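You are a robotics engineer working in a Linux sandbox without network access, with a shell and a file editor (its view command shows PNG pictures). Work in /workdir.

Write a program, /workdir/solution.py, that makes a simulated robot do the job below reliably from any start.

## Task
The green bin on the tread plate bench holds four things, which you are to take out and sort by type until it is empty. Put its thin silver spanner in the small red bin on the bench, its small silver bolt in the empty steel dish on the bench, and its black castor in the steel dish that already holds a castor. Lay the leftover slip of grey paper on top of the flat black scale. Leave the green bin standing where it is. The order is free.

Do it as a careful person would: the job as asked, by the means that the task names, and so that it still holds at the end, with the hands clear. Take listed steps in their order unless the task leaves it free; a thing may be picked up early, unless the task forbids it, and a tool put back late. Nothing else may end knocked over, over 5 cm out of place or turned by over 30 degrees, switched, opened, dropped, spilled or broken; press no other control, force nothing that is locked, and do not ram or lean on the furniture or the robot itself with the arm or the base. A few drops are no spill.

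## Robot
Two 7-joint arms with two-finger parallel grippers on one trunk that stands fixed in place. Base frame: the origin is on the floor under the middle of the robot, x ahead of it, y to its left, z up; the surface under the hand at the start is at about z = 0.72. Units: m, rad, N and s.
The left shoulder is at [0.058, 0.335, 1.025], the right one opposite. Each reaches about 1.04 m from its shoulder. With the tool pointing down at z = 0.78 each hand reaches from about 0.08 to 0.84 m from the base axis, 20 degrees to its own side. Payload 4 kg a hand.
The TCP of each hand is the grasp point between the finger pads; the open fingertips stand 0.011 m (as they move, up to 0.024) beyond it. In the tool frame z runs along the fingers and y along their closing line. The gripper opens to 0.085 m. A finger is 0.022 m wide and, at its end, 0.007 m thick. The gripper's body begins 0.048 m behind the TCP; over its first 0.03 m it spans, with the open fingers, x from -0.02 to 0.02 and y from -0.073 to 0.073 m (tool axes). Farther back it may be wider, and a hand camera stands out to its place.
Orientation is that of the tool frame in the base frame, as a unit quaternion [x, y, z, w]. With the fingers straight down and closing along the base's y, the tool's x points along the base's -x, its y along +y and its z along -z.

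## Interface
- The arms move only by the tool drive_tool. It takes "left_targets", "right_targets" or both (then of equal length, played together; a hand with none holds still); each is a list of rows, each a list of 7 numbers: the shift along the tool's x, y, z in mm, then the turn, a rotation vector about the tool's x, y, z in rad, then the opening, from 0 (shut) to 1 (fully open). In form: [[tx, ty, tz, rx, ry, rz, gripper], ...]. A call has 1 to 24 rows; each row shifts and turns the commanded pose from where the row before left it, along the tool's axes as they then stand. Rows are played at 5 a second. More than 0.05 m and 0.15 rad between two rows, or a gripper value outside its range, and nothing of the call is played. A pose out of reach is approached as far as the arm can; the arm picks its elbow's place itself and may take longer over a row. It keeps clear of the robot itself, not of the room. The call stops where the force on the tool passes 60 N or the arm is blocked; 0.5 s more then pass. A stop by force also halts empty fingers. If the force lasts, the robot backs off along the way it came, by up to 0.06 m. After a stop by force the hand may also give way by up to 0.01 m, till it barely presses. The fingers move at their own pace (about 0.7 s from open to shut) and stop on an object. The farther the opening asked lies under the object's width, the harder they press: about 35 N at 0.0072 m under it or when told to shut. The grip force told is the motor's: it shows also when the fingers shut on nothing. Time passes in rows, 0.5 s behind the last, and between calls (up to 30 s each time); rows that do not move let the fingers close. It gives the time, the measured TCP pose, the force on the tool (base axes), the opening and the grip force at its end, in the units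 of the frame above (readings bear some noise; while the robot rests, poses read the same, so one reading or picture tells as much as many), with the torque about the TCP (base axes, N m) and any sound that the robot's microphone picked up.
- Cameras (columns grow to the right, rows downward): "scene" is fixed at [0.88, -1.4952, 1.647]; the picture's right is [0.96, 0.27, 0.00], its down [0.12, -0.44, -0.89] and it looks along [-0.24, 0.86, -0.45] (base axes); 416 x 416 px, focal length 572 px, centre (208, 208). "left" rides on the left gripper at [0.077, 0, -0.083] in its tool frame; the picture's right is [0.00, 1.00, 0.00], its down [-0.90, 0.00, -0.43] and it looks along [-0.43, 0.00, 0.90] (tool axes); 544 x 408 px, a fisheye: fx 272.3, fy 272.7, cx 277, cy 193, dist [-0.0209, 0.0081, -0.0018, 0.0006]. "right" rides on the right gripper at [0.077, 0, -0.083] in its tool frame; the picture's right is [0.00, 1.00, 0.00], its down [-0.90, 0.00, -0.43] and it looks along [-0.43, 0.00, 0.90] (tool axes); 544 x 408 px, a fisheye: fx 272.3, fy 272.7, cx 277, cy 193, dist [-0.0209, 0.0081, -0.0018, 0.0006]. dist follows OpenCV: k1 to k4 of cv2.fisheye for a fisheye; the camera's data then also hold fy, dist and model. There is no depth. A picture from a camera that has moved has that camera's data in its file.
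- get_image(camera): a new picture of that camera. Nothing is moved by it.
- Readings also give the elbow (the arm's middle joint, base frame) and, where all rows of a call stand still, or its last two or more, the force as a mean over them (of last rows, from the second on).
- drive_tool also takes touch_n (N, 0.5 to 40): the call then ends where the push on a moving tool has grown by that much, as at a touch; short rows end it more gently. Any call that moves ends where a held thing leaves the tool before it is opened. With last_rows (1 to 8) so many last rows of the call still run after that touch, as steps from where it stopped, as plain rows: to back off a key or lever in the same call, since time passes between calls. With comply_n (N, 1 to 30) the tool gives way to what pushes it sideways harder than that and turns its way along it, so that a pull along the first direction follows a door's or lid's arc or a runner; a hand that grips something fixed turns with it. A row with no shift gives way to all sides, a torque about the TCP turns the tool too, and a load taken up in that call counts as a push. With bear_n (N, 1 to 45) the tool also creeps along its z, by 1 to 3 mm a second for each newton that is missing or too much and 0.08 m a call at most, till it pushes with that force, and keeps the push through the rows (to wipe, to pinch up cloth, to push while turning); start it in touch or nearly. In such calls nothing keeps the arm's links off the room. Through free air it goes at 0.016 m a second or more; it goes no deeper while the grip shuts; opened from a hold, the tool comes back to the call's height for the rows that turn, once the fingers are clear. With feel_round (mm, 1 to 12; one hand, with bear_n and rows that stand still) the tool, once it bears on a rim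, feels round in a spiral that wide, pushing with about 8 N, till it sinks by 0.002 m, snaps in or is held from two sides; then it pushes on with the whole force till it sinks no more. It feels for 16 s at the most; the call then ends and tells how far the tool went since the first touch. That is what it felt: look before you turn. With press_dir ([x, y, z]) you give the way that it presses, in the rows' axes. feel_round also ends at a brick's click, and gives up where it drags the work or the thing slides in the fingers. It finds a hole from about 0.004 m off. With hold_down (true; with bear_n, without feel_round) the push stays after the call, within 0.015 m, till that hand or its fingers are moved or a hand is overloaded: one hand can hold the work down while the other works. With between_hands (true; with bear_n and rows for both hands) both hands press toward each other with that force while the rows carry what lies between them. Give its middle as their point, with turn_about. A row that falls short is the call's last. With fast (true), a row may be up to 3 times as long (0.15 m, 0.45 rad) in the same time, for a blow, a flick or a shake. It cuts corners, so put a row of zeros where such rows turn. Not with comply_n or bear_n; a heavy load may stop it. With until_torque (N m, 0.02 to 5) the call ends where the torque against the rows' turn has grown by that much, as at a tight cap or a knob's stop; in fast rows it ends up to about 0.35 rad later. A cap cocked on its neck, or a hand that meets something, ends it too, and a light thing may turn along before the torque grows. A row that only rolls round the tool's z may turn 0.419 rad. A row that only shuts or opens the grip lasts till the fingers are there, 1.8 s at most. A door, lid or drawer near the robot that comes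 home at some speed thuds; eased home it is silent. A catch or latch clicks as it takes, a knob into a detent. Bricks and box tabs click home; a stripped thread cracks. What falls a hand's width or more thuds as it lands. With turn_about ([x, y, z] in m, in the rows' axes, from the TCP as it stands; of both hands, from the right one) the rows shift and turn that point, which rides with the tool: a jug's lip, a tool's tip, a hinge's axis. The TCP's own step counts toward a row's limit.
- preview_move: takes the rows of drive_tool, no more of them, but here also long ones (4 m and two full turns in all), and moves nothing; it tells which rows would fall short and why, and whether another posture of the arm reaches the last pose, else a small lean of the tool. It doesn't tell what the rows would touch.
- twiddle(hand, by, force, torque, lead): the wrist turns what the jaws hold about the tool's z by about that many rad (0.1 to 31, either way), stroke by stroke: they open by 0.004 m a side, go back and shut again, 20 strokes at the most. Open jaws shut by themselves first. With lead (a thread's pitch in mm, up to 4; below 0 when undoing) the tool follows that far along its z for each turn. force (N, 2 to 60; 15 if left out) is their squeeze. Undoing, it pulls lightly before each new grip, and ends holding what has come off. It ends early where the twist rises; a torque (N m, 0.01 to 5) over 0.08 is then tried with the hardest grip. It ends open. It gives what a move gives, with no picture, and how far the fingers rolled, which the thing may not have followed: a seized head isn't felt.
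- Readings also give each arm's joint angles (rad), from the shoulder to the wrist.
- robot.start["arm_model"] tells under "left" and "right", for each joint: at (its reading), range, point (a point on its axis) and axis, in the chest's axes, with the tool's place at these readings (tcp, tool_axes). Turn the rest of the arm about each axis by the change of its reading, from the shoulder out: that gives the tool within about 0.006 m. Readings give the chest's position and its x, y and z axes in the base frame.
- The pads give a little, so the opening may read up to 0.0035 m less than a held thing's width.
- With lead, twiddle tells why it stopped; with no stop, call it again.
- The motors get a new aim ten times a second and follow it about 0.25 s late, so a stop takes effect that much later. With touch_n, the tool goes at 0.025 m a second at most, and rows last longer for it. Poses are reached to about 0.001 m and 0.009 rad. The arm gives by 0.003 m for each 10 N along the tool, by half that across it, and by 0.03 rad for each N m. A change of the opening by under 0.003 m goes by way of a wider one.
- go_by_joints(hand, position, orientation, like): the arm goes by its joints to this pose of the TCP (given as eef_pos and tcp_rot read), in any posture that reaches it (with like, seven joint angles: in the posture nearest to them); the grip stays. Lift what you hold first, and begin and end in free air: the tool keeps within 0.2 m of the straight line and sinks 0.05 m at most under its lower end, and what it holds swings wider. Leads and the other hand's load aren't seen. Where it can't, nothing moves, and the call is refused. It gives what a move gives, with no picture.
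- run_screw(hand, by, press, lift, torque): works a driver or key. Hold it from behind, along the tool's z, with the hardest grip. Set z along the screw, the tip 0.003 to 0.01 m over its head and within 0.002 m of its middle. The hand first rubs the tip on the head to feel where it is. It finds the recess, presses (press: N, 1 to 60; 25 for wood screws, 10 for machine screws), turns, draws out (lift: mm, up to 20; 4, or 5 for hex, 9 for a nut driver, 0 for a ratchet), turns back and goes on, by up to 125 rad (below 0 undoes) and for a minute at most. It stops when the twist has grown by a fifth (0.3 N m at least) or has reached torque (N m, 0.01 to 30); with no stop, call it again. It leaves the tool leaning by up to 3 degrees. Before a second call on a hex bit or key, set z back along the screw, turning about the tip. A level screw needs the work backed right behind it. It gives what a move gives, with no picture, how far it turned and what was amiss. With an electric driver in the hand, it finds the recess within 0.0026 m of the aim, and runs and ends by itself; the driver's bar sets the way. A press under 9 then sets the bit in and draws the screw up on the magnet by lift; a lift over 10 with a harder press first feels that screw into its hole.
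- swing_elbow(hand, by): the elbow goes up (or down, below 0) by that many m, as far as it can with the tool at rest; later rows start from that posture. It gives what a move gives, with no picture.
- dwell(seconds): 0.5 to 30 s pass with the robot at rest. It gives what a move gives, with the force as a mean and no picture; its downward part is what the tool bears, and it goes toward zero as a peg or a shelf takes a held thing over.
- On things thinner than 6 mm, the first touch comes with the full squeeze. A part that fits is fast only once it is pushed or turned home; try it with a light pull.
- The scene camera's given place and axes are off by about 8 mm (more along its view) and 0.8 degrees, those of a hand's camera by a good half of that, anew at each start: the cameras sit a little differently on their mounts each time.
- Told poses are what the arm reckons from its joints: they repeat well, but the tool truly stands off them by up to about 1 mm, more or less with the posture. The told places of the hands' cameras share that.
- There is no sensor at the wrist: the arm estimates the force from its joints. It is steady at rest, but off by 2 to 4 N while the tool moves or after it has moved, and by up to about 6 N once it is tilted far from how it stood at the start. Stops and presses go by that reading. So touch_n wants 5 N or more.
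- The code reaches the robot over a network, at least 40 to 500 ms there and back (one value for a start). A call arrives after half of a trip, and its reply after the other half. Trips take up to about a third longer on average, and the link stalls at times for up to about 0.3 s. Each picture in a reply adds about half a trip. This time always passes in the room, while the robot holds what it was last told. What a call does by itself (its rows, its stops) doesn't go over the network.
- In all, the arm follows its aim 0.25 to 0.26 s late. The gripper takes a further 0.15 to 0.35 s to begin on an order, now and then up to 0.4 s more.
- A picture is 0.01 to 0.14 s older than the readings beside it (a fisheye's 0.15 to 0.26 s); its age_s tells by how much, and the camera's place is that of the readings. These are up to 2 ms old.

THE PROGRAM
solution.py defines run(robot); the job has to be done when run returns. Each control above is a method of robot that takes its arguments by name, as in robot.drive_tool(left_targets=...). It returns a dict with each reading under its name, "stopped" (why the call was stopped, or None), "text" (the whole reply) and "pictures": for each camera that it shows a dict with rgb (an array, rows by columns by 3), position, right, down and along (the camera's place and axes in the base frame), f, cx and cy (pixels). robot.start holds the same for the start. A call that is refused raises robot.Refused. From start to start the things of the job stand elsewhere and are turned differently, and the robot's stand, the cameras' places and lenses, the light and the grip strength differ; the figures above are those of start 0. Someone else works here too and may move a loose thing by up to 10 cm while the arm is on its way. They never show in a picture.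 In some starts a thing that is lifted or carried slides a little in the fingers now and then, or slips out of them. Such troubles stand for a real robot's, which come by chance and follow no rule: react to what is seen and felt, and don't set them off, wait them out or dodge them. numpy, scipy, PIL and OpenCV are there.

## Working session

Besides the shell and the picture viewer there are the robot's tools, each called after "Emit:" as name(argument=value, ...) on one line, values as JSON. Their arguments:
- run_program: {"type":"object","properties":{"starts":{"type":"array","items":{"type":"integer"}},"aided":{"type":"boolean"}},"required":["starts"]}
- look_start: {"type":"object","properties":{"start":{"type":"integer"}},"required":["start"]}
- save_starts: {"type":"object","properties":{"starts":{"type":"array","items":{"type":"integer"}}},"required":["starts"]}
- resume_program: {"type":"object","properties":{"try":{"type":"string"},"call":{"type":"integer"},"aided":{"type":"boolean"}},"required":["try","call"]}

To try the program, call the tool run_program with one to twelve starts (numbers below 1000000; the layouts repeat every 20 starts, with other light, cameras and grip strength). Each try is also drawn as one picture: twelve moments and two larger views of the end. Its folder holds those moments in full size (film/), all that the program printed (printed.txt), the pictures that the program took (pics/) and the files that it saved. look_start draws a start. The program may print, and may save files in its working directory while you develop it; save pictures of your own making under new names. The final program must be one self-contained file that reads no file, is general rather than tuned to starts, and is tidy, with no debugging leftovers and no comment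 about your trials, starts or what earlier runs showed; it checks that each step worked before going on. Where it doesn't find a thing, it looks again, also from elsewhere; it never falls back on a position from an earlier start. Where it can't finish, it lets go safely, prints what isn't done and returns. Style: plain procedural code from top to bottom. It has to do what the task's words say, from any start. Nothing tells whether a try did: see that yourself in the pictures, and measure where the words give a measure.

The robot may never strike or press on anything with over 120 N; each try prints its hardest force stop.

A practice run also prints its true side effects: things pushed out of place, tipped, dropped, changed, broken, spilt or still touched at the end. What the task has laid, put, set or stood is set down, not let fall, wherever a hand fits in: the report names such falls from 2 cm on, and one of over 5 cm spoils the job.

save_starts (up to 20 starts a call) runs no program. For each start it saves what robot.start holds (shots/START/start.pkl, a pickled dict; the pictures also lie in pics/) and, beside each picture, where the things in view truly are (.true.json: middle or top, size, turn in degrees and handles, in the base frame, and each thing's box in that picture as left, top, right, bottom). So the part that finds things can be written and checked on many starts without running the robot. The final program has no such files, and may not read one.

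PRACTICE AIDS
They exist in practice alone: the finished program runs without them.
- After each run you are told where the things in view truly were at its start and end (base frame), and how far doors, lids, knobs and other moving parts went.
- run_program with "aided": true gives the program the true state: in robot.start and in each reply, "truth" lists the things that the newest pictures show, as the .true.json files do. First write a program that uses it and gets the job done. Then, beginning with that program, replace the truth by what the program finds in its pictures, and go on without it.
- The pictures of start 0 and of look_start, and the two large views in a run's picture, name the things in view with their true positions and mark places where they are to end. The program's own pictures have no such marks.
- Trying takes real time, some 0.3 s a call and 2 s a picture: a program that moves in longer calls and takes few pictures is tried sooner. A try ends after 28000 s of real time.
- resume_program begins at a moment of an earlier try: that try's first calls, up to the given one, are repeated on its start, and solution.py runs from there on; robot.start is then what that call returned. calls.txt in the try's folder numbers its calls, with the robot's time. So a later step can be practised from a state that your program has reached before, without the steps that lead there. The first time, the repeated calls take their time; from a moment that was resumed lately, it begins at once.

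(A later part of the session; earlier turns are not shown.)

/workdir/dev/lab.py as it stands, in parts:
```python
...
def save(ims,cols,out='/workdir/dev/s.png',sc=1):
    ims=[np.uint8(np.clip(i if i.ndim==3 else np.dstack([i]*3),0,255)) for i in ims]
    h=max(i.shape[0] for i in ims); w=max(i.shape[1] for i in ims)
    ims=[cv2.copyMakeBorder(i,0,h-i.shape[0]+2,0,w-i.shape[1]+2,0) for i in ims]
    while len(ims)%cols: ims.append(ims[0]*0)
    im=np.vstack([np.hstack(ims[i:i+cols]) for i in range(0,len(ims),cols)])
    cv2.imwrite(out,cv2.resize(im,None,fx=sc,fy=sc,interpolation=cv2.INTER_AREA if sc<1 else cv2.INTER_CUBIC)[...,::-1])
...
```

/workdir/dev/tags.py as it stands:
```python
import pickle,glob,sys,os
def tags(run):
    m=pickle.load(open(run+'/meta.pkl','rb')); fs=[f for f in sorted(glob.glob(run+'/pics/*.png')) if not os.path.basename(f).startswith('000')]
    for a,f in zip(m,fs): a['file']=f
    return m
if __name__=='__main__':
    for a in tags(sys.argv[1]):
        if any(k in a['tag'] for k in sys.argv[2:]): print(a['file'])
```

```bash
cd /workdir; cat src/f_find.py src/g_grasp.py
```

```text
# ---------------------------------------------------------------- finding

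def holds(name, point, margin=0.0):
    """Whether a point lies over a bin, a dish or the scale, by a margin."""
    x, y, _ = np.abs((point[:3] - WORLD[name][:3]) @ pose_axes(WORLD[name]))
    if "dish" in name:
        return np.hypot(x, y) < DISH_RADIUS - margin
    wide, long = BIN_SIZE[name][:2] if name in BIN_SIZE else (0.084, 0.108)
    return x < wide - margin and y < long - margin


def floor_of(name):
    return BENCH + (WALL if "bin" in name else DISH_FLOOR if "dish" in name else SCALE_HEIGHT)


def level_at(point):
    """The height of whatever a thing at this point would lie on."""
    return max([floor_of(name) for name in FIXTURES if name in WORLD and holds(name, point)], default=BENCH)


def has_castor(views, dish):
    """Whether the middle of a dish is much darker than the rest of its floor."""
    middle = brightness(views, placed(ring(0.012, DISH_FLOOR + 0.01), dish))
    return middle < 0.6 * brightness(views, placed(ring(0.05, DISH_FLOOR), dish))


def find_fixture(name, views, centre, half):
    """The pose and quality of a bin, a dish or the scale near a centre; None if it is not seen."""
    if name in BIN_SIZE:
        evidence = [(green if name == "green bin" else red)(view) for view in views]
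        fits = [fit_shape(name, views, evidence, turned(guess, 2))
                for guess in search_shape(name, views, evidence, centre, half + 0.15, BENCH, 2)]
        fits = [fit for fit in fits if fit[1] > 0.62]
    elif name == "scale":
        fits = [(pose, quality) for pose, quality in find_outlines(name, views, centre, half, 3)
                if quality > 0.44 and display_glow(views, pose) > 1.2]
    else:
        fits = [(pose, quality) for pose, quality in find_outlines("dish", views, centre, half, 2)
                if quality > 0.44 and (name in WORLD or has_castor(views, pose) == (name == "castor dish"))]
    return max(fits, key=lambda fit: fit[1], default=None)


def refind(name, views):
    """Bring a fixture's pose up to date; returns whether the views showed it."""
    found = find_fixture(name, views, WORLD[name], 0.11)
    if found and name == "castor dish" and "other castor" in WORLD:
        WORLD["other castor"][:2] += found[0][:2] - WORLD[name][:2]
    if found:
        WORLD[name] = found[0]
    return found is not None


def survey():
    """Calibrate both cameras and find the fixtures, looking from more places while some are missing."""
    qualities, calibrated = {}, {hand: False for hand in SIDE}
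    for x, y in ((0.55, 0.3), (0.66, 0.15), (0.48, 0.48), (0.68, 0.42), (0.45, 0.08)):
        for hand, side in SIDE.items():
            spot = np.array([x, y * side])
            views = look_around(hand, spot, BENCH + 0.28)
            if not calibrated[hand]:
                views += look_around(hand, spot + (0.05, 0), BENCH + 0.22)
                calibrated[hand] = calibrate(hand, views, spot)
            park(hand)
            for name in FIXTURES:
                WORLD.pop(name, None)
                found = find_fixture(name, views, spot, 0.32)
                if found and found[1] > qualities.get(name, (None, 0))[1]:
                    qualities[name] = found
        WORLD.update({name: pose for name, (pose, _) in qualities.items()})
        if len(qualities) == len(FIXTURES) and all(calibrated.values()):
            return


def within(view, name, inside):
    """A view cut down to what lies inside (or outside) the silhouette of a bin."""
    z, xy = BENCH + BIN_SIZE[name][2], grid(WORLD[name], 0.5, 0.002)
    mask = draw(parts_at(name, WORLD[name]), camera_pose(view)[0], xy, z)
    mask = sample(mask, (on_plane(view, pixel_grid(view), z)[..., 1::-1] - xy[0, 0, ::-1]) / 0.002) > 0.5
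    return {**view, "clear": view["clear"] * cv2.erode(np.float32(mask == inside), disc(7))}


def fit_thing(shape, views, evidence, guess):
    """Fit a loose thing; unless it is plainly raised or tilted, it lies on what is under it."""
    guesses = turned(guess, 8 if "castor" in shape else 2)
    if shape == "spanner":
        guesses += [pose + [0, 0, 0.03, 0, pitch, 0] for pose in guesses for pitch in (-0.35, 0.35)]
    pose, quality = fit_shape(shape, views, evidence, guesses, raised=True)
    level = level_at(pose)
    flat = fit_shape(shape, views, evidence, [np.array([*pose[:2], level, pose[3], 0, pose[5]])])
    return (pose, quality) if pose[2] > level + 0.005 and quality > 1.15 * flat[1] else flat


def locate(name, views, evidence, centre, half, level):
    """Where the evidence shows a loose thing: (shape, pose), or None."""
    if name == "bolt":
        evidence = [small_blobs(image) for image in evidence]
    fits = []
    for shape, weight in (("castor", 1), ("fallen castor", 0.8)) if name == "castor" else ((name, 1),):
        for guess in search_shape(shape, views, evidence, centre, half, level, 2):
            pose, quality = fit_thing(shape, views, evidence, guess)
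            fits.append((quality * weight, shape, pose))
    quality, shape, pose = max(fits, key=lambda fit: fit[0])
    return (shape, pose) if quality > 0.3 else None


def bin_evidence(name, view):
    return dark_not_green(view) if "castor" in name else not_green(view)


def bin_views(hand, z=BENCH + 0.21):
    views = look_around(hand, WORLD["green bin"], z)
    refind("green bin", views)
    return [within(view, "green bin", True) for view in views]


def find_in_bin(hand, name, z=BENCH + 0.21):
    views = bin_views(hand, z)
    evidence = [bin_evidence(name, view) for view in views]
    return locate(name, views, evidence, WORLD["green bin"], 0.2, floor_of("green bin"))


def find_by_change(hand, name, spot, z, before):
    """Look again from above a spot and find a thing that was not in the earlier views."""
    after = look_around(hand, spot, z)
    views = [within(view, "green bin", False) for view in after]
    evidence = [change(old, new) for old, new in zip(before, after)]
    return locate(name, views, evidence, spot, 0.14 if name == "bolt" else 0.26, BENCH + 0.01)


def find_other_castor(views):
    evidence = [dark(view) for view in views]
    guess = search_shape("castor", views, evidence, WORLD["castor dish"], 0.07, floor_of("castor dish"), 1)[0]
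    pose, quality = fit_shape("castor", views, evidence, turned(guess, 8))
    if quality < 0.25:
        raise RuntimeError("the other castor is not seen clearly")
    return pose


# ---------------------------------------------------------------- picking and placing

def obstacles(near, without=None):
    """Points on the walls and the other castor around a place."""
    points = np.vstack([placed(SOLIDS[name], WORLD[name]) for name in SOLIDS if name in WORLD and name != without])
    return points[np.linalg.norm(points[:, :2] - near[:2], axis=1) < 0.2]


def clearance(points, position, axes, width):
    local, boxes = ((points - position) @ axes)[:, None], gripper_boxes(width)
    outside = np.maximum(boxes[:, :3] - local, local - boxes[:, 3:]).max(2)
    return outside.min(initial=1.0)


def grips(shape):
    """Ways to take a thing: the fingertips' spot in its own frame, the tool's turn, the width, a cost."""
    if shape == "castor":
        return [((WHEEL_TRAIL, 0, AXLE - 0.014), 0, 0.036, 0),
                ((WHEEL_TRAIL, 0, AXLE - 0.008), np.pi / 2, 0.052, 0.006)]
    if shape == "fallen castor":
        return [((x, 0, 0), 0, 0.062, abs(x) / 20) for x in (0, 0.01, -0.01)]
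    if shape == "spanner":
        return [((x, 0, 0), 0, 0.015, abs(x) / 15) for x in (0.004, 0.018, -0.012, 0.032, -0.028)]
    if shape == "bolt":
        return [((0, 0, 0), 0, 0.012, 0), ((0, 0, 0), np.pi / 2, 0.022, 0.003),
                ((0, 0, 0), 0.6, 0.02, 0.002), ((0, 0, 0), -0.6, 0.02, 0.002)]
    return [((x, y, 0), np.pi / 2, 0, abs(y) / 10) for x in (-0.03, 0.03) for y in (0, -0.016, 0.016)]


def plan_grasp(hand, shape, pose, without=None):
    """The grasp that keeps the hand clearest of the walls at the least cost.

    Near a wall the tool leans about its closing line. It can also open wide and stand to one side
    of a flat thing, which the fingers then sweep along, or tilt sideways over a castor.
    """
    points, options = obstacles(pose, without), []
    tilts = (0, -0.06, 0.06, -0.12, 0.12, -0.2, 0.2) if shape == "castor" else (0,)
    sides = (0, -0.01, 0.01, -0.02, 0.02, -0.029, 0.029) if shape in ("spanner", "bolt") else (0,)
    leans = (0, -0.17, 0.17, -0.35, 0.35, -0.52, 0.52)
    for (spot, yaw, width, cost), flip, lean, tilt, side in product(grips(shape), (0, np.pi), leans, tilts, sides):
        square = pose_axes(pose) @ tool_axes(yaw + flip) @ turn((0, lean, 0))
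        axes = square @ turn((tilt, 0, 0))
        opening = min(width + 2 * abs(side) + 0.018, WIDE_OPEN)
        corner = 0 if shape == "castor" else np.clip(lean / 0.17, -1, 1) * -0.008
        pad = np.array([corner, 0, fingertip(width)])
        position = placed(spot, pose) + side * axes[:, 1] - axes @ pad
        roll = abs(wrist_roll(hand, position, axes))
        if roll < WRIST_RANGE and in_reach(hand, position, axes) and opening - width - 2 * abs(side) > 0.01:
            cost += 0.008 * abs(lean) + 0.015 * abs(tilt) + 0.04 * abs(side) + 0.0002 * roll
            options.append((cost, {
                "shape": shape, "pose": pose, "position": position, "axes": axes, "width": width,
                "opening": opening, "side": side, "turn": square.T @ pose_axes(pose),
                "shift": pad - square.T @ pose_axes(pose) @ spot}))
    best, best_score = None, -np.inf
    for cost, grasp in sorted(options, key=lambda option: option[0]):
        if 0.009 - cost <= best_score:
            break
        sink = grasp["axes"][:, 2] * (fingertip(grasp["width"]) - fingertip(grasp["opening"]))
        room = clearance(points, grasp["position"] + sink, grasp["axes"], grasp["opening"])
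        if room > 0.002 and min(room, 0.009) - cost > best_score:
            best, best_score = grasp, min(room, 0.009) - cost
    return best


def touch_down(hand, depth):
    """Lower the hand gently by up to a depth; returns whether it met something."""
    position, axes = tool_pose(hand)
    move(hand, position - UP * depth, axes, step=0.004, touch=5)
    return bool(STATE["reading"]["stopped"])


def sweep(hand, width):
    """Narrow the fingers while their tips skim the floor, drawing the hand back as they lengthen."""
    rows = [row(hand, (0, 0, -0.001))]
    for narrower in np.linspace(OPENING[hand], width, 12)[1:]:
        longer = fingertip(narrower) - fingertip(OPENING[hand])
        OPENING[hand] = narrower
        rows.append(row(hand, (0, 0, -longer)))
    drive(hand, rows)


def check_in_place(hand, grasp):
    """With the fingers round a thing in the green bin, see that it is still where it was found."""
    shape, expected = grasp["shape"], grasp["pose"]
    if shape in ("bolt", "fallen castor") or not holds("green bin", expected):
        return
    view = within(look(hand), "green bin", True)
    guesses = [np.array([*placed((x, 0, 0), expected), *expected[3:]]) for x in (0, -0.02, 0.02, -0.04, 0.04)]
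    pose, quality = fit_shape(shape, [view], [bin_evidence(shape, view)], guesses)
    if quality < 0.3 or np.linalg.norm(pose[:2] - expected[:2]) > 0.008:
        raise RuntimeError("it is no longer where it was seen")


def take(hand, grasp):
    """Bring the fingers down round a thing and shut them on it."""
    shape, position, axes = grasp["shape"], grasp["position"], grasp["axes"]
    rise(hand)
    OPENING[hand] = grasp["opening"]
    move(hand, (*position[:2], max(CLEAR_HEIGHT, position[2] + 0.1)), axes)
    if move(hand, position + UP * (shape != "castor") * 0.006, axes, step=0.02, touch=9) > 0.006:
        raise RuntimeError("the hand met something on its way down")
    sink = fingertip(grasp["width"]) - fingertip(grasp["opening"])
    on_floor = shape != "castor" and touch_down(hand, 0.016 + sink)
    check_in_place(hand, grasp)
    if on_floor and sink > 0.002:
        sweep(hand, grasp["width"] + 0.006)
        touch_down(hand, 0.006)
    if on_floor:
        drive(hand, [row(hand)] * 2, bear_n=7)
        set_opening(hand, 0, rows=4, bear_n=7)
    set_opening(hand, 0)
    low, high = {"paper": (0.0006, 0.008), "bolt": (0.003, 0.024), "spanner": (0.008, 0.018),
                 "castor": (grasp["width"] - 0.014, grasp["width"] + 0.006)}.get(shape, (0.012, 0.08))
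    if not low < finger_gap(hand) < high:
        raise RuntimeError("the fingers did not close on it as they should")
    HELD[hand] = min(low, 0.002)


def carry_height(grasp):
    """The TCP height at which a held thing passes over the green bin's walls."""
    lowest = np.vstack(parts_at(grasp["shape"], grasp["pose"]))[:, 2].min()
    hang = grasp["position"][2] - lowest + {"paper": 0.06, "castor": 0.015}.get(grasp["shape"], 0)
    return max(CLEAR_HEIGHT, BENCH + BIN_SIZE["green bin"][2] + 0.025 + hang)


def plan_set_down(hand, grasp, goals, without=None):
    """The hand's pose that puts the held thing at the handiest of some (place, yaw) goals."""
    options = []
    for place, yaw in goals:
        axes = turn(UP * yaw) @ grasp["turn"].T
        for _ in range(3):
            axes = reaching(hand, place - axes @ grasp["shift"], axes)
        position = place - axes @ grasp["shift"]
        room = clearance(obstacles(place, without), position, axes, finger_gap(hand) + 0.01)
        roll = abs(wrist_roll(hand, position, axes))
        swing = abs(wrist_roll(hand, position, axes) - wrist_roll(hand, *tool_pose(hand)))
        cost = 0.02 * np.linalg.norm(yaw_and_lean(axes)[1]) + 0.0005 * swing + (roll > WRIST_RANGE)
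        options.append((np.clip(room, 0, 0.008) - cost, position, axes))
    return max(options, key=lambda option: option[0])[1:]


def let_go(hand, by, rows=1):
    """Open the fingers by so much and lift the hand away."""
    HELD.pop(hand, None)
    OPENING[hand] = finger_gap(hand)
    set_opening(hand, min(finger_gap(hand) + by, WIDE_OPEN), rows)
    rise(hand, tool_pose(hand)[0][2] + 0.04, step=0.015)
    rise(hand)


def set_down(hand, grasp, position, axes):
    """Lower a held thing from above its place till it touches, and release it there."""
    shape = grasp["shape"]
    if tool_pose(hand)[0][2] > position[2] + 0.11:
        move(hand, position + UP * 0.1, axes, step=0.025)
    goal = position + UP * (0.003 if shape == "paper" else -0.008)
    for _ in range(2):
        left = move(hand, goal, axes, step=0.005, touch=5)
        if left < 0.015:
            break
    if left > 0.035:
        raise RuntimeError("it met something above its place")
    if shape == "spanner" and left > 0.012:
        move(hand, tool_pose(hand)[0] + UP * 0.003, axes)
    let_go(hand, *{"paper": (0.032, 4), "spanner": (0.006,), "bolt": (0.014,)}.get(shape, (0.011,)))


def wind_up(hand):
    """After a failed step, leave the hand empty and above everything; a load goes back into the green bin."""
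    if hand in HELD:
        rise(hand, BENCH + 0.25, step=0.025)
        spot = np.array([*WORLD["green bin"][:2], BENCH + 0.25])
        move(hand, spot, tool_axes(WORLD["green bin"][3] + np.pi / 2 * np.sign(wrist_roll(hand, *tool_pose(hand)))))
        touch_down(hand, 0.235)
    let_go(hand, 0.012)
```

```bash
cd /workdir; cat src/h_job.py src/z_debug.py; cat dev/lab.py
```

```text
# ---------------------------------------------------------------- the job

def hand_for(name):
    return "left" if WORLD[TARGET[name]][1] > 0 else "right"


def plate_directions(castor):
    return [castor[3] + castor[5] + k * np.pi / 2 for k in range(4)]


def room_direction(hand):
    """The way that the other castor is to give: square to its plate, along its axle, away from the robot."""
    other = WORLD["other castor"]
    return direction(max(plate_directions(other), key=lambda angle: (
        abs(np.sin(angle - other[3])) + 0.2 * np.cos(angle - bearing(hand, other)))))


def make_room(hand):
    """Slide the other castor to one side of its dish, so that a second one can stand beside it."""
    for attempt in range(4):
        try:
            views = look_around(hand, WORLD["castor dish"], BENCH + 0.2)
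            refind("castor dish", views)
            other = WORLD["other castor"] = find_other_castor(views)
            away, middle = room_direction(hand), np.array([*WORLD["castor dish"][:2], other[2]])
            grasp = plan_grasp(hand, "castor", other, without="other castor")
            if (other[:3] - middle) @ away > CASTOR_OFFSET - 0.005 or attempt == 3 or grasp is None:
                return
            take(hand, grasp)
            position, axes = plan_set_down(hand, grasp, [(middle + CASTOR_OFFSET * away, other[3])], "other castor")
            rise(hand, tool_pose(hand)[0][2] + 0.008)
            move(hand, position + UP * 0.008, axes, step=0.01)
            set_down(hand, grasp, position, axes)
        except RuntimeError as trouble:
            print(f"making room in the dish: {trouble}")
            if hand in HELD:
                touch_down(hand, 0.02)
            let_go(hand, 0.012)


def goals_for(hand, name, grasp):
    """The places and yaws at which a thing may be set down on its target."""
    target = WORLD[TARGET[name]]
    place = np.array([*target[:2], floor_of(TARGET[name])])
    if name == "castor" and "other castor" in WORLD:
        away, swivel = room_direction(hand), grasp["pose"][5]
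        limit = 0.5 if grasp["shape"] == "castor" else 0.0
        yaws = [yaw - swivel for yaw in plate_directions(WORLD["other castor"])]
        return [(place - CASTOR_OFFSET * away, yaw) for yaw in yaws
                if -0.5 - 2 * limit < direction(yaw) @ away < 0.5]
    if name == "castor":
        place -= CASTOR_OFFSET * direction(bearing(hand, place))
    if name == "paper":
        place += 0.015 * direction(target[3] + np.pi / 2)
    count = 2 if name in ("paper", "spanner") else 8
    return [(place, target[3] + np.pi / 2 + 2 * np.pi * k / count) for k in range(count)]


def deliver(hand, name, grasp):
    """Lift the held thing, see once more where its target stands, and set the thing down there."""
    height, target = carry_height(grasp), TARGET[name]
    if name == "paper":
        # The pinched fold takes up part of the sheet, and the rest droops toward the fingers.
        grasp["shift"][1] *= 0.45
    rise(hand, height, step=0.02)
    position, axes = plan_set_down(hand, grasp, goals_for(hand, name, grasp))
    move(hand, (*(WORLD[target][:2] - 0.055 * axes[:2, 0]), height), axes, step=0.03)
    if not (refind(target, [look(hand)]) or refind(target, look_around(hand, WORLD[target], BENCH + 0.28))):
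        raise RuntimeError(f"the {target} is not seen")
    position, axes = plan_set_down(hand, grasp, goals_for(hand, name, grasp))
    move(hand, (*position[:2], height), axes, step=0.03)
    set_down(hand, grasp, position, axes)


def has_arrived(name, pose):
    target = TARGET[name]
    return holds(target, pose, 0.04 if name == "paper" else 0.015) and pose[2] < floor_of(target) + 0.035


def sort_out(name):
    """Take one thing from the green bin to where it belongs; returns whether it got there."""
    hand, target = hand_for(name), TARGET[name]
    if name == "castor":
        make_room(hand)
    # Pictures of the target and of the way to it show later where the thing has come to lie.
    spots = [(WORLD[target][:2].copy(), BENCH + 0.22), ((WORLD[target][:2] + WORLD["green bin"][:2]) / 2, BENCH + 0.26)]
    references = [(spot, z, look_around(hand, spot, z)) for spot, z in spots]
    refind(target, references[0][2])
    delivered, lifted = False, False
    for attempt in range(ATTEMPTS):
        try:
            found = find_by_change(hand, name, *references[0]) if delivered else None
            found = found or find_in_bin(hand, name)
            for reference in references[::-1] if lifted else ():
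                found = found or find_by_change(hand, name, *reference)
            found = found or find_in_bin(hand, name, BENCH + 0.17 + 0.1 * (attempt % 2))
            if found is None or has_arrived(name, found[1]):
                return found is not None or delivered
            delivered = False
            grasp = plan_grasp(hand, *found)
            if grasp is None:
                raise RuntimeError("there is no room for the hand")
            take(hand, grasp)
            lifted = True
            deliver(hand, name, grasp)
            delivered = True
        except RuntimeError as trouble:
            print(f"{name}: {trouble}")
            wind_up(hand)
    return delivered


def run(robot):
    STATE.update(robot=robot, reading=robot.start)
    for hand in SIDE:
        MOUNT[hand], OPENING[hand] = np.zeros(6), WIDE_OPEN
        park(hand)
    survey()
    undone = []
    for name, target in TARGET.items():
        if not ("green bin" in WORLD and target in WORLD and sort_out(name)):
            undone.append(name)
        if target in WORLD:
            park(hand_for(name))
    print("not done: " + ", ".join(undone) if undone else "all four things are sorted")


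# DEBUG (not part of the final program)
import pickle, time, traceback
_META = []
def _log(*a):
    with open('log.txt', 'a') as f: print('%6.1f' % STATE['reading']['clock'], *a, file=f)
def _fmt(v):
    if isinstance(v, np.ndarray): return np.array2string(v, precision=4, suppress_small=True, max_line_width=200) if v.size < 8 else '<arr>'
    if isinstance(v, dict): return '{' + ' '.join(f'{k}={_fmt(v[k])}' for k in ('position', 'opening', 'side', 'width') if k in v) + (' yaw/lean=' + _fmt(np.degrees(np.hstack(yaw_and_lean(v['axes'])))[:3].round()) if 'opening' in v else '') + '}' if 'rgb' not in v else '<view>'
    if isinstance(v, list) and v and (isinstance(v[0], dict) or getattr(v[0], 'size', 0) > 8): return '<%s>' % ','.join(str(x.get('n', '?')) if isinstance(x, dict) else 'e' for x in v)
    if isinstance(v, (list, tuple)): return '(' + ', '.join(_fmt(x) for x in v[:3]) + ')'
    if isinstance(v, (float, np.floating)): return '%.4g' % v
    return str(v)
def _trace(name, after=None):
    f = globals()[name]
    def g(*a, **k):
        try: r = f(*a, **k)
        except Exception as e:
            _log(name, 'RAISED', repr(e), after(*a) if after else ''); raise
        _log(name, *[_fmt(x) for x in a][:2], '->', _fmt(r), after(*a) if after else ''); return r
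    globals()[name] = g
def _hand(hand, *a): return 'tcp %s gap %.4f' % (_fmt(tool_pose(hand)[0]), finger_gap(hand))
for _n in ('find_fixture', 'locate', 'find_other_castor', 'sort_out', 'display_glow', 'has_castor'): _trace(_n)
_trace('calibrate', lambda h, *a: _fmt(MOUNT[h] * 1000))
_plan = plan_grasp
def plan_grasp(*a, **k):
    r = _plan(*a, **k); _log('plan_grasp', a[1], _fmt(r)); return r
for _n in ('take', 'touch_down', 'let_go', 'deliver'): _trace(_n, _hand)
_fs = fit_shape
def fit_shape(name, views, *a, **k):
    r = _fs(name, views, *a, **k); _log('    fit', name, _fmt(views), _fmt(r)); return r
_drive = drive
def drive(hand, rows, **k):
    try: return _drive(hand, rows, **k)
    finally:
        t = STATE['reading']['text']; s = STATE['reading']['stopped'] or ''
        if s and 'as much as was asked' not in s or 'heard' in t: _log('EVENT', s[:140], [l for l in t.split('\n') if l.startswith('heard')], _hand(hand))
def look(hand):
    import inspect
    r = STATE['robot'].get_image(camera=hand)
    v = make_view(hand, r['pictures'][hand], *tool_pose(hand), finger_gap(hand)); v['n'] = len(_META)
    _META.append(dict(tag='/'.join(f.function for f in inspect.stack()[1:6] if f.function not in ('g', '<listcomp>')), hand=hand, pos=STATE['reading'][hand + '_eef_pos'], rot=STATE['reading'][hand + '_tcp_rot'],
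                      gap=finger_gap(hand), mount={h: m.copy() for h, m in MOUNT.items()}, world={k: p.copy() for k, p in WORLD.items()}, truth=r.get('truth'), clock=STATE['reading']['clock']))
    pickle.dump(_META, open('meta.pkl', 'wb')); return v
_run = run
def run(robot):
    try: _run(robot)
    except Exception:
        _log(traceback.format_exc()); raise
import sys,json,pickle,glob,os,numpy as np,cv2
sys.path.insert(0,'/workdir/dev')
from tags import tags
def lib(*parts):
    g={}
    exec(''.join(open(f).read() for f in sorted(glob.glob('/workdir/src/*.py')) if not parts or os.path.basename(f)[0] in parts),g); return g
def picture(f):
    c=json.load(open(f[:-4]+'.json')); c['rgb']=cv2.imread(f)[...,::-1].copy(); return c
def save(ims,cols,out='/workdir/dev/s.png',sc=1):
    ims=[np.uint8(np.clip(i if i.ndim==3 else np.dstack([i]*3),0,255)) for i in ims]
    h=max(i.shape[0] for i in ims); w=max(i.shape[1] for i in ims)
    ims=[cv2.copyMakeBorder(i,0,h-i.shape[0]+2,0,w-i.shape[1]+2,0) for i in ims]
    while len(ims)%cols: ims.append(ims[0]*0)
    im=np.vstack([np.hstack(ims[i:i+cols]) for i in range(0,len(ims),cols)])
    cv2.imwrite(out,cv2.resize(im,None,fx=sc,fy=sc,interpolation=cv2.INTER_AREA if sc<1 else cv2.INTER_CUBIC)[...,::-1])
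STARTS=(1,2,3,4,5,6,7,9,10,11,17,19)
from scipy.spatial.transform import Rotation
def view_of(g,a):
    v=g['make_view'](a['hand'],picture(a['file']),np.array(a['pos']),Rotation.from_quat(a['rot']).as_matrix(),a['gap']); v['meta']=a; return v
```

```bash
cd /workdir; ls runs/009_start1; grep -v '    fit' runs/009_start1/log.txt | cut -c1-190 | sed -n '30,140p'; cat dev/tags.py
```

```text
calls.txt
film
film.png
log.txt
meta.pkl
pics
printed.txt
solution.py
 179.2 plan_grasp castor {position=[0.8149 0.3076 0.7841] opening=0.054 side=0 width=0.036 yaw/lean=[-100.   -2.  -11.]}
 190.4 take left {position=[0.8149 0.3076 0.7841] opening=0.054 side=0 width=0.036 yaw/lean=[-100.   -2.  -11.]} -> None tcp [0.8149 0.3079 0.7868] gap 0.0295
 199.0 let_go left 0.011 -> None tcp [0.8192 0.3066 0.92  ] gap 0.0413
 213.8 find_fixture castor dish <21,22,23> -> ([0.7986 0.3199 0.72   0.     0.     0.    ], 0.6012) 
 213.8 find_other_castor <21,22,23> -> [0.824  0.3208 0.734  4.5228 0.     0.125 ] 
 213.8 plan_grasp castor {position=[0.8168 0.3079 0.7841] opening=0.054 side=0 width=0.036 yaw/lean=[-101.   -2.  -11.]}
 245.1 find_fixture castor dish <24,25,26> -> ([0.7986 0.32   0.72   0.     0.     0.    ], 0.5792) 
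 260.9 find_fixture green bin <30,31,32> -> None 
 260.9 locate castor <30,31,32> -> (castor, [0.5255 0.0512 0.724  4.7044 0.     0.0071]) 
 260.9 plan_grasp castor {position=[0.5301 0.0372 0.7741] opening=0.054 side=0 width=0.036 yaw/lean=[90.  0. 11.]}
 280.5 take left {position=[0.5301 0.0372 0.7741] opening=0.054 side=0 width=0.036 yaw/lean=[90.  0. 11.]} -> None tcp [0.5312 0.0366 0.7773] gap 0.0300
 290.2 find_fixture castor dish <34> -> ([0.7985 0.3199 0.72   0.     0.     0.    ], 0.585) 
 303.6 let_go left 0.011 -> None tcp [0.7714 0.3354 0.9199] gap 0.0413
 303.6 deliver left castor -> None tcp [0.7714 0.3354 0.9199] gap 0.0413
 318.5 locate castor <35,36,37> -> (castor, [ 0.7722  0.3209  0.734   7.8286  0.     -0.0028]) 
 318.5 sort_out castor -> True 
 358.2 display_glow <38,39,40> [0.5503 0.4307 0.72   3.4778 0.     0.    ] -> 3.326 
 358.2 find_fixture scale <38,39,40> -> ([0.5503 0.4307 0.72   3.4778 0.     0.    ], 0.5141) 
 374.6 find_fixture green bin <44,45,46> -> None 
 374.6 locate paper <44,45,46> -> (paper, [0.5555 0.1395 0.724  0.8896 0.     0.    ]) 
 374.6 plan_grasp paper {position=[0.5367 0.1162 0.7488] opening=0.018 side=0 width=0 yaw/lean=[141.   0.  -0.]}
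 388.8 touch_down left 0.01592 -> True tcp [0.537  0.1163 0.7493] gap 0.0180
 393.8 take left {position=[0.5367 0.1162 0.7488] opening=0.018 side=0 width=0 yaw/lean=[141.   0.  -0.]} -> None tcp [0.5385 0.1152 0.7487] gap 0.0016
 400.1 find_fixture scale <48> -> None 
 412.9 find_fixture scale <49,50,51> -> None 
 412.9 deliver RAISED RuntimeError('the scale is not seen') tcp [0.5496 0.4303 0.9997] gap 0.0016
 434.9 touch_down left 0.235 -> True tcp [0.5538 0.0705 0.7493] gap 0.0016
 439.6 let_go left 0.012 -> None tcp [0.554  0.0712 0.9202] gap 0.0137
 449.4 find_fixture green bin <52,53,54> -> None 
 449.4 locate paper <52,53,54> -> (paper, [ 0.5927  0.0688  0.724  -0.0459  0.      0.    ]) 
 449.4 plan_grasp paper {position=[0.5628 0.0702 0.7488] opening=0.018 side=0 width=0 yaw/lean=[87.  0. -0.]}
 464.9 touch_down left 0.01592 -> True tcp [0.5625 0.0694 0.7491] gap 0.0180
 469.8 take left {position=[0.5628 0.0702 0.7488] opening=0.018 side=0 width=0 yaw/lean=[87.  0. -0.]} -> None tcp [0.5633 0.0686 0.749 ] gap 0.0016
 477.5 find_fixture scale <56> -> None 
 490.2 find_fixture scale <57,58,59> -> None 
 490.2 deliver RAISED RuntimeError('the scale is not seen') tcp [0.5497 0.4302 1.0005] gap 0.0016
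 512.3 touch_down left 0.235 -> True tcp [0.5554 0.0702 0.7491] gap 0.0016
 517.0 let_go left 0.012 -> None tcp [0.5544 0.0704 0.9201] gap 0.0137
 526.7 find_fixture green bin <60,61,62> -> None 
 526.7 locate paper <60,61,62> -> (paper, [0.5893 0.0714 0.724  0.0052 0.     0.    ]) 
 526.7 plan_grasp paper {position=[0.5593 0.0712 0.7488] opening=0.018 side=0 width=0 yaw/lean=[90.  0. -0.]}
 542.2 touch_down left 0.01592 -> True tcp [0.5583 0.0712 0.7491] gap 0.0184
 542.2 take RAISED RuntimeError('it is no longer where it was seen') tcp [0.5583 0.0712 0.7491] gap 0.0184
 547.6 let_go left 0.012 -> None tcp [0.559  0.0721 0.9201] gap 0.0304
 557.3 find_fixture green bin <64,65,66> -> None 
 557.3 locate paper <64,65,66> -> (paper, [ 0.5907  0.0688  0.724  -0.0885  0.      0.    ]) 
 557.3 plan_grasp paper {position=[0.5609 0.0715 0.7488] opening=0.018 side=0 width=0 yaw/lean=[85.  0. -0.]}
 573.3 touch_down left 0.01592 -> True tcp [0.5604 0.0721 0.7492] gap 0.0180
 573.3 take RAISED RuntimeError('it is no longer where it was seen') tcp [0.5604 0.0721 0.7492] gap 0.0180
 578.6 let_go left 0.012 -> None tcp [0.5598 0.071  0.9202] gap 0.0300
 588.2 find_fixture green bin <68,69,70> -> None 
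 588.2 locate paper <68,69,70> -> (paper, [0.5852 0.0647 0.724  2.877  0.     0.    ]) 
 588.2 plan_grasp paper {position=[0.5562 0.0726 0.7488] opening=0.018 side=0 width=0 yaw/lean=[75.  0. -0.]}
 605.0 touch_down left 0.01592 -> True tcp [0.556  0.0725 0.7493] gap 0.0184
 605.0 take RAISED RuntimeError('it is no longer where it was seen') tcp [0.556  0.0725 0.7493] gap 0.0184
 610.1 let_go left 0.012 -> None tcp [0.5555 0.0735 0.9197] gap 0.0304
 620.0 find_fixture green bin <72,73,74> -> None 
 620.0 locate paper <72,73,74> -> (paper, [0.5853 0.0629 0.724  2.8272 0.     0.    ]) 
 620.0 plan_grasp paper {position=[0.5568 0.0722 0.7488] opening=0.018 side=0 width=0 yaw/lean=[72.  0. -0.]}
 637.1 touch_down left 0.01592 -> True tcp [0.5571 0.0727 0.7493] gap 0.0175
 637.1 take RAISED RuntimeError('it is no longer where it was seen') tcp [0.5571 0.0727 0.7493] gap 0.0175
 642.3 let_go left 0.012 -> None tcp [0.5573 0.0721 0.9202] gap 0.0295
 651.9 find_fixture green bin <76,77,78> -> None 
 651.9 locate paper <76,77,78> -> (paper, [0.5842 0.0597 0.724  2.7513 0.     0.    ]) 
 651.9 plan_grasp paper {position=[0.5564 0.0711 0.7488] opening=0.018 side=0 width=0 yaw/lean=[68.  0. -0.]}
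 668.9 touch_down left 0.01592 -> True tcp [0.556  0.0712 0.7491] gap 0.0184
 674.1 take left {position=[0.5564 0.0711 0.7488] opening=0.018 side=0 width=0 yaw/lean=[68.  0. -0.]} -> None tcp [0.5563 0.0702 0.7489] gap 0.0016
 682.5 find_fixture scale <80> -> None 
 695.2 find_fixture scale <81,82,83> -> None 
 695.2 deliver RAISED RuntimeError('the scale is not seen') tcp [0.5503 0.4302 0.9996] gap 0.0016
 717.5 touch_down left 0.235 -> True tcp [0.5562 0.0694 0.7493] gap 0.0016
 722.4 let_go left 0.012 -> None tcp [0.5559 0.07   0.9203] gap 0.0137
 732.1 find_fixture green bin <84,85,86> -> None 
 732.1 locate paper <84,85,86> -> (paper, [0.586  0.0652 0.724  2.9911 0.     0.    ]) 
 732.1 plan_grasp paper {position=[0.5564 0.0697 0.7488] opening=0.018 side=0 width=0 yaw/lean=[81.  0. -0.]}
 748.1 touch_down left 0.01592 -> True tcp [0.5561 0.0697 0.7493] gap 0.0180
 748.1 take RAISED RuntimeError('it is no longer where it was seen') tcp [0.5561 0.0697 0.7493] gap 0.0180
 753.3 let_go left 0.012 -> None tcp [0.5559 0.0696 0.9205] gap 0.0300
 763.3 find_fixture green bin <88,89,90> -> None 
 763.3 locate paper <88,89,90> -> (paper, [0.5859 0.0629 0.724  2.8965 0.     0.    ]) 
 763.3 plan_grasp paper {position=[0.5568 0.0702 0.7488] opening=0.018 side=0 width=0 yaw/lean=[76.  0. -0.]}
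 780.1 touch_down left 0.01592 -> True tcp [0.557  0.0698 0.7492] gap 0.0184
 780.1 take RAISED RuntimeError('it is no longer where it was seen') tcp [0.557  0.0698 0.7492] gap 0.0184
 785.3 let_go left 0.012 -> None tcp [0.5564 0.0695 0.9203] gap 0.0304
 795.1 find_fixture green bin <92,93,94> -> None 
 795.1 locate paper <92,93,94> -> (paper, [0.5843 0.0607 0.724  2.8377 0.     0.    ]) 
 795.1 plan_grasp paper {position=[0.5557 0.0697 0.7488] opening=0.018 side=0 width=0 yaw/lean=[73.  0. -0.]}
 812.3 touch_down left 0.01592 -> True tcp [0.5566 0.0701 0.749 ] gap 0.0184
 812.3 take RAISED RuntimeError('it is no longer where it was seen') tcp [0.5566 0.0701 0.749 ] gap 0.0184
 817.5 let_go left 0.012 -> None tcp [0.5552 0.0697 0.9199] gap 0.0304
 827.2 find_fixture green bin <96,97,98> -> None 
 827.2 locate paper <96,97,98> -> (paper, [0.5818 0.0597 0.724  2.7816 0.     0.    ]) 
 827.2 plan_grasp paper {position=[0.5537 0.0703 0.7488] opening=0.018 side=0 width=0 yaw/lean=[69.  0. -0.]}
 844.1 touch_down left 0.01592 -> True tcp [0.5534 0.0704 0.7492] gap 0.0184
 844.1 take RAISED RuntimeError('it is no longer where it was seen') tcp [0.5534 0.0704 0.7492] gap 0.0184
 849.2 let_go left 0.012 -> None tcp [0.5536 0.0705 0.9206] gap 0.0304
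 858.9 find_fixture green bin <100,101,102> -> None 
 858.9 locate paper <100,101,102> -> (paper, [0.5727 0.0619 0.724  2.7501 0.     0.    ]) 
 858.9 plan_grasp paper {position=[0.545  0.0734 0.7488] opening=0.018 side=0 width=0 yaw/lean=[68.  0. -0.]}
 875.9 touch_down left 0.01592 -> True tcp [0.5442 0.0731 0.7491] gap 0.0184
 875.9 take RAISED RuntimeError('it is no longer where it was seen') tcp [0.5442 0.0731 0.7491] gap 0.0184
 881.1 let_go left 0.012 -> None tcp [0.544  0.0737 0.9203] gap 0.0304
 881.1 sort_out paper -> False 
 911.7 find_fixture red bin <104,105,106> -> ([ 0.5816 -0.4082  0.72    5.7458  0.      0.    ], 0.8343) 
 925.8 find_fixture green bin <110,111,112> -> ([0.5545 0.0703 0.72   0.0018 0.     0.    ], 0.8765) 
 925.8 locate spanner <110,111,112> -> (spanner, [0.5995 0.0287 0.724  4.6948 0.     0.    ]) 
 925.8 plan_grasp spanner {position=[0.5704 0.0253 0.749 ] opening=0.085 side=-0.029 width=0.015 yaw/lean=[-91.   0.  -0.]}
 939.5 touch_down right 0.02997 -> True tcp [0.5715 0.0249 0.7359] gap 0.0852
 939.5 take RAISED RuntimeError('it is no longer where it was seen') tcp [0.5715 0.0249 0.7359] gap 0.0852
 944.4 let_go right 0.012 -> None tcp [0.5707 0.0255 0.9201] gap 0.0852
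 957.3 find_fixture green bin <114,115,116> -> ([0.5546 0.0702 0.72   0.0005 0.     0.    ], 0.8745) 
import pickle,glob,sys,os
def tags(run):
    m=pickle.load(open(run+'/meta.pkl','rb')); fs=[f for f in sorted(glob.glob(run+'/pics/*.png')) if not os.path.basename(f).startswith('000')]
    for a,f in zip(m,fs): a['file']=f
    return m
if __name__=='__main__':
    for a in tags(sys.argv[1]):
        if any(k in a['tag'] for k in sys.argv[2:]): print(a['file'])
```

```bash
cd /workdir; cat > dev/show.py <<'EOF'
import sys; sys.path.insert(0,'/workdir/dev')
from lab import *
m=tags(sys.argv[1]); ids=[int(a) for a in sys.argv[4:]]
ims=[]
for i in ids:
    im=cv2.imread(m[i]['file'])[...,::-1].copy(); cv2.putText(im,str(i),(5,25),0,0.9,(255,255,0),2); ims.append(im)
save(ims,int(sys.argv[2]),sc=float(sys.argv[3]))
EOF
python dev/show.py runs/009_start1 3 0.85 44 45 46 47 48 50 63 113 117; grep -n 'fit spanner <113>\|fit paper <47>\|fit paper <63>\|fit green bin <44\|fit green bin <30' runs/009_start1/log.txt | cut -c1-150
```

```text
49: 260.9     fit green bin <30,31,32> ([0.5099 0.0922 0.72   4.7084 0.     0.    ], 0.3136)
50: 260.9     fit green bin <30,31,32> ([0.5101 0.1155 0.72   4.7065 0.     0.    ], 0.3456)
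79: 374.6     fit green bin <44,45,46> ([0.5099 0.0916 0.72   4.7074 0.     0.    ], 0.3129)
80: 374.6     fit green bin <44,45,46> ([0.5353 0.1153 0.72   4.7142 0.     0.    ], 0.2401)
89: 388.8     fit paper <47> ([0.5555 0.1398 0.724  0.8897 0.     0.    ], 0.9357)
123: 542.2     fit paper <63> ([0.5987 0.078  0.724  0.1288 0.     0.    ], 0.6467)
261: 939.5     fit spanner <113> ([ 0.5978 -0.0016  0.724   4.4139  0.      0.    ], 0.3291)
```

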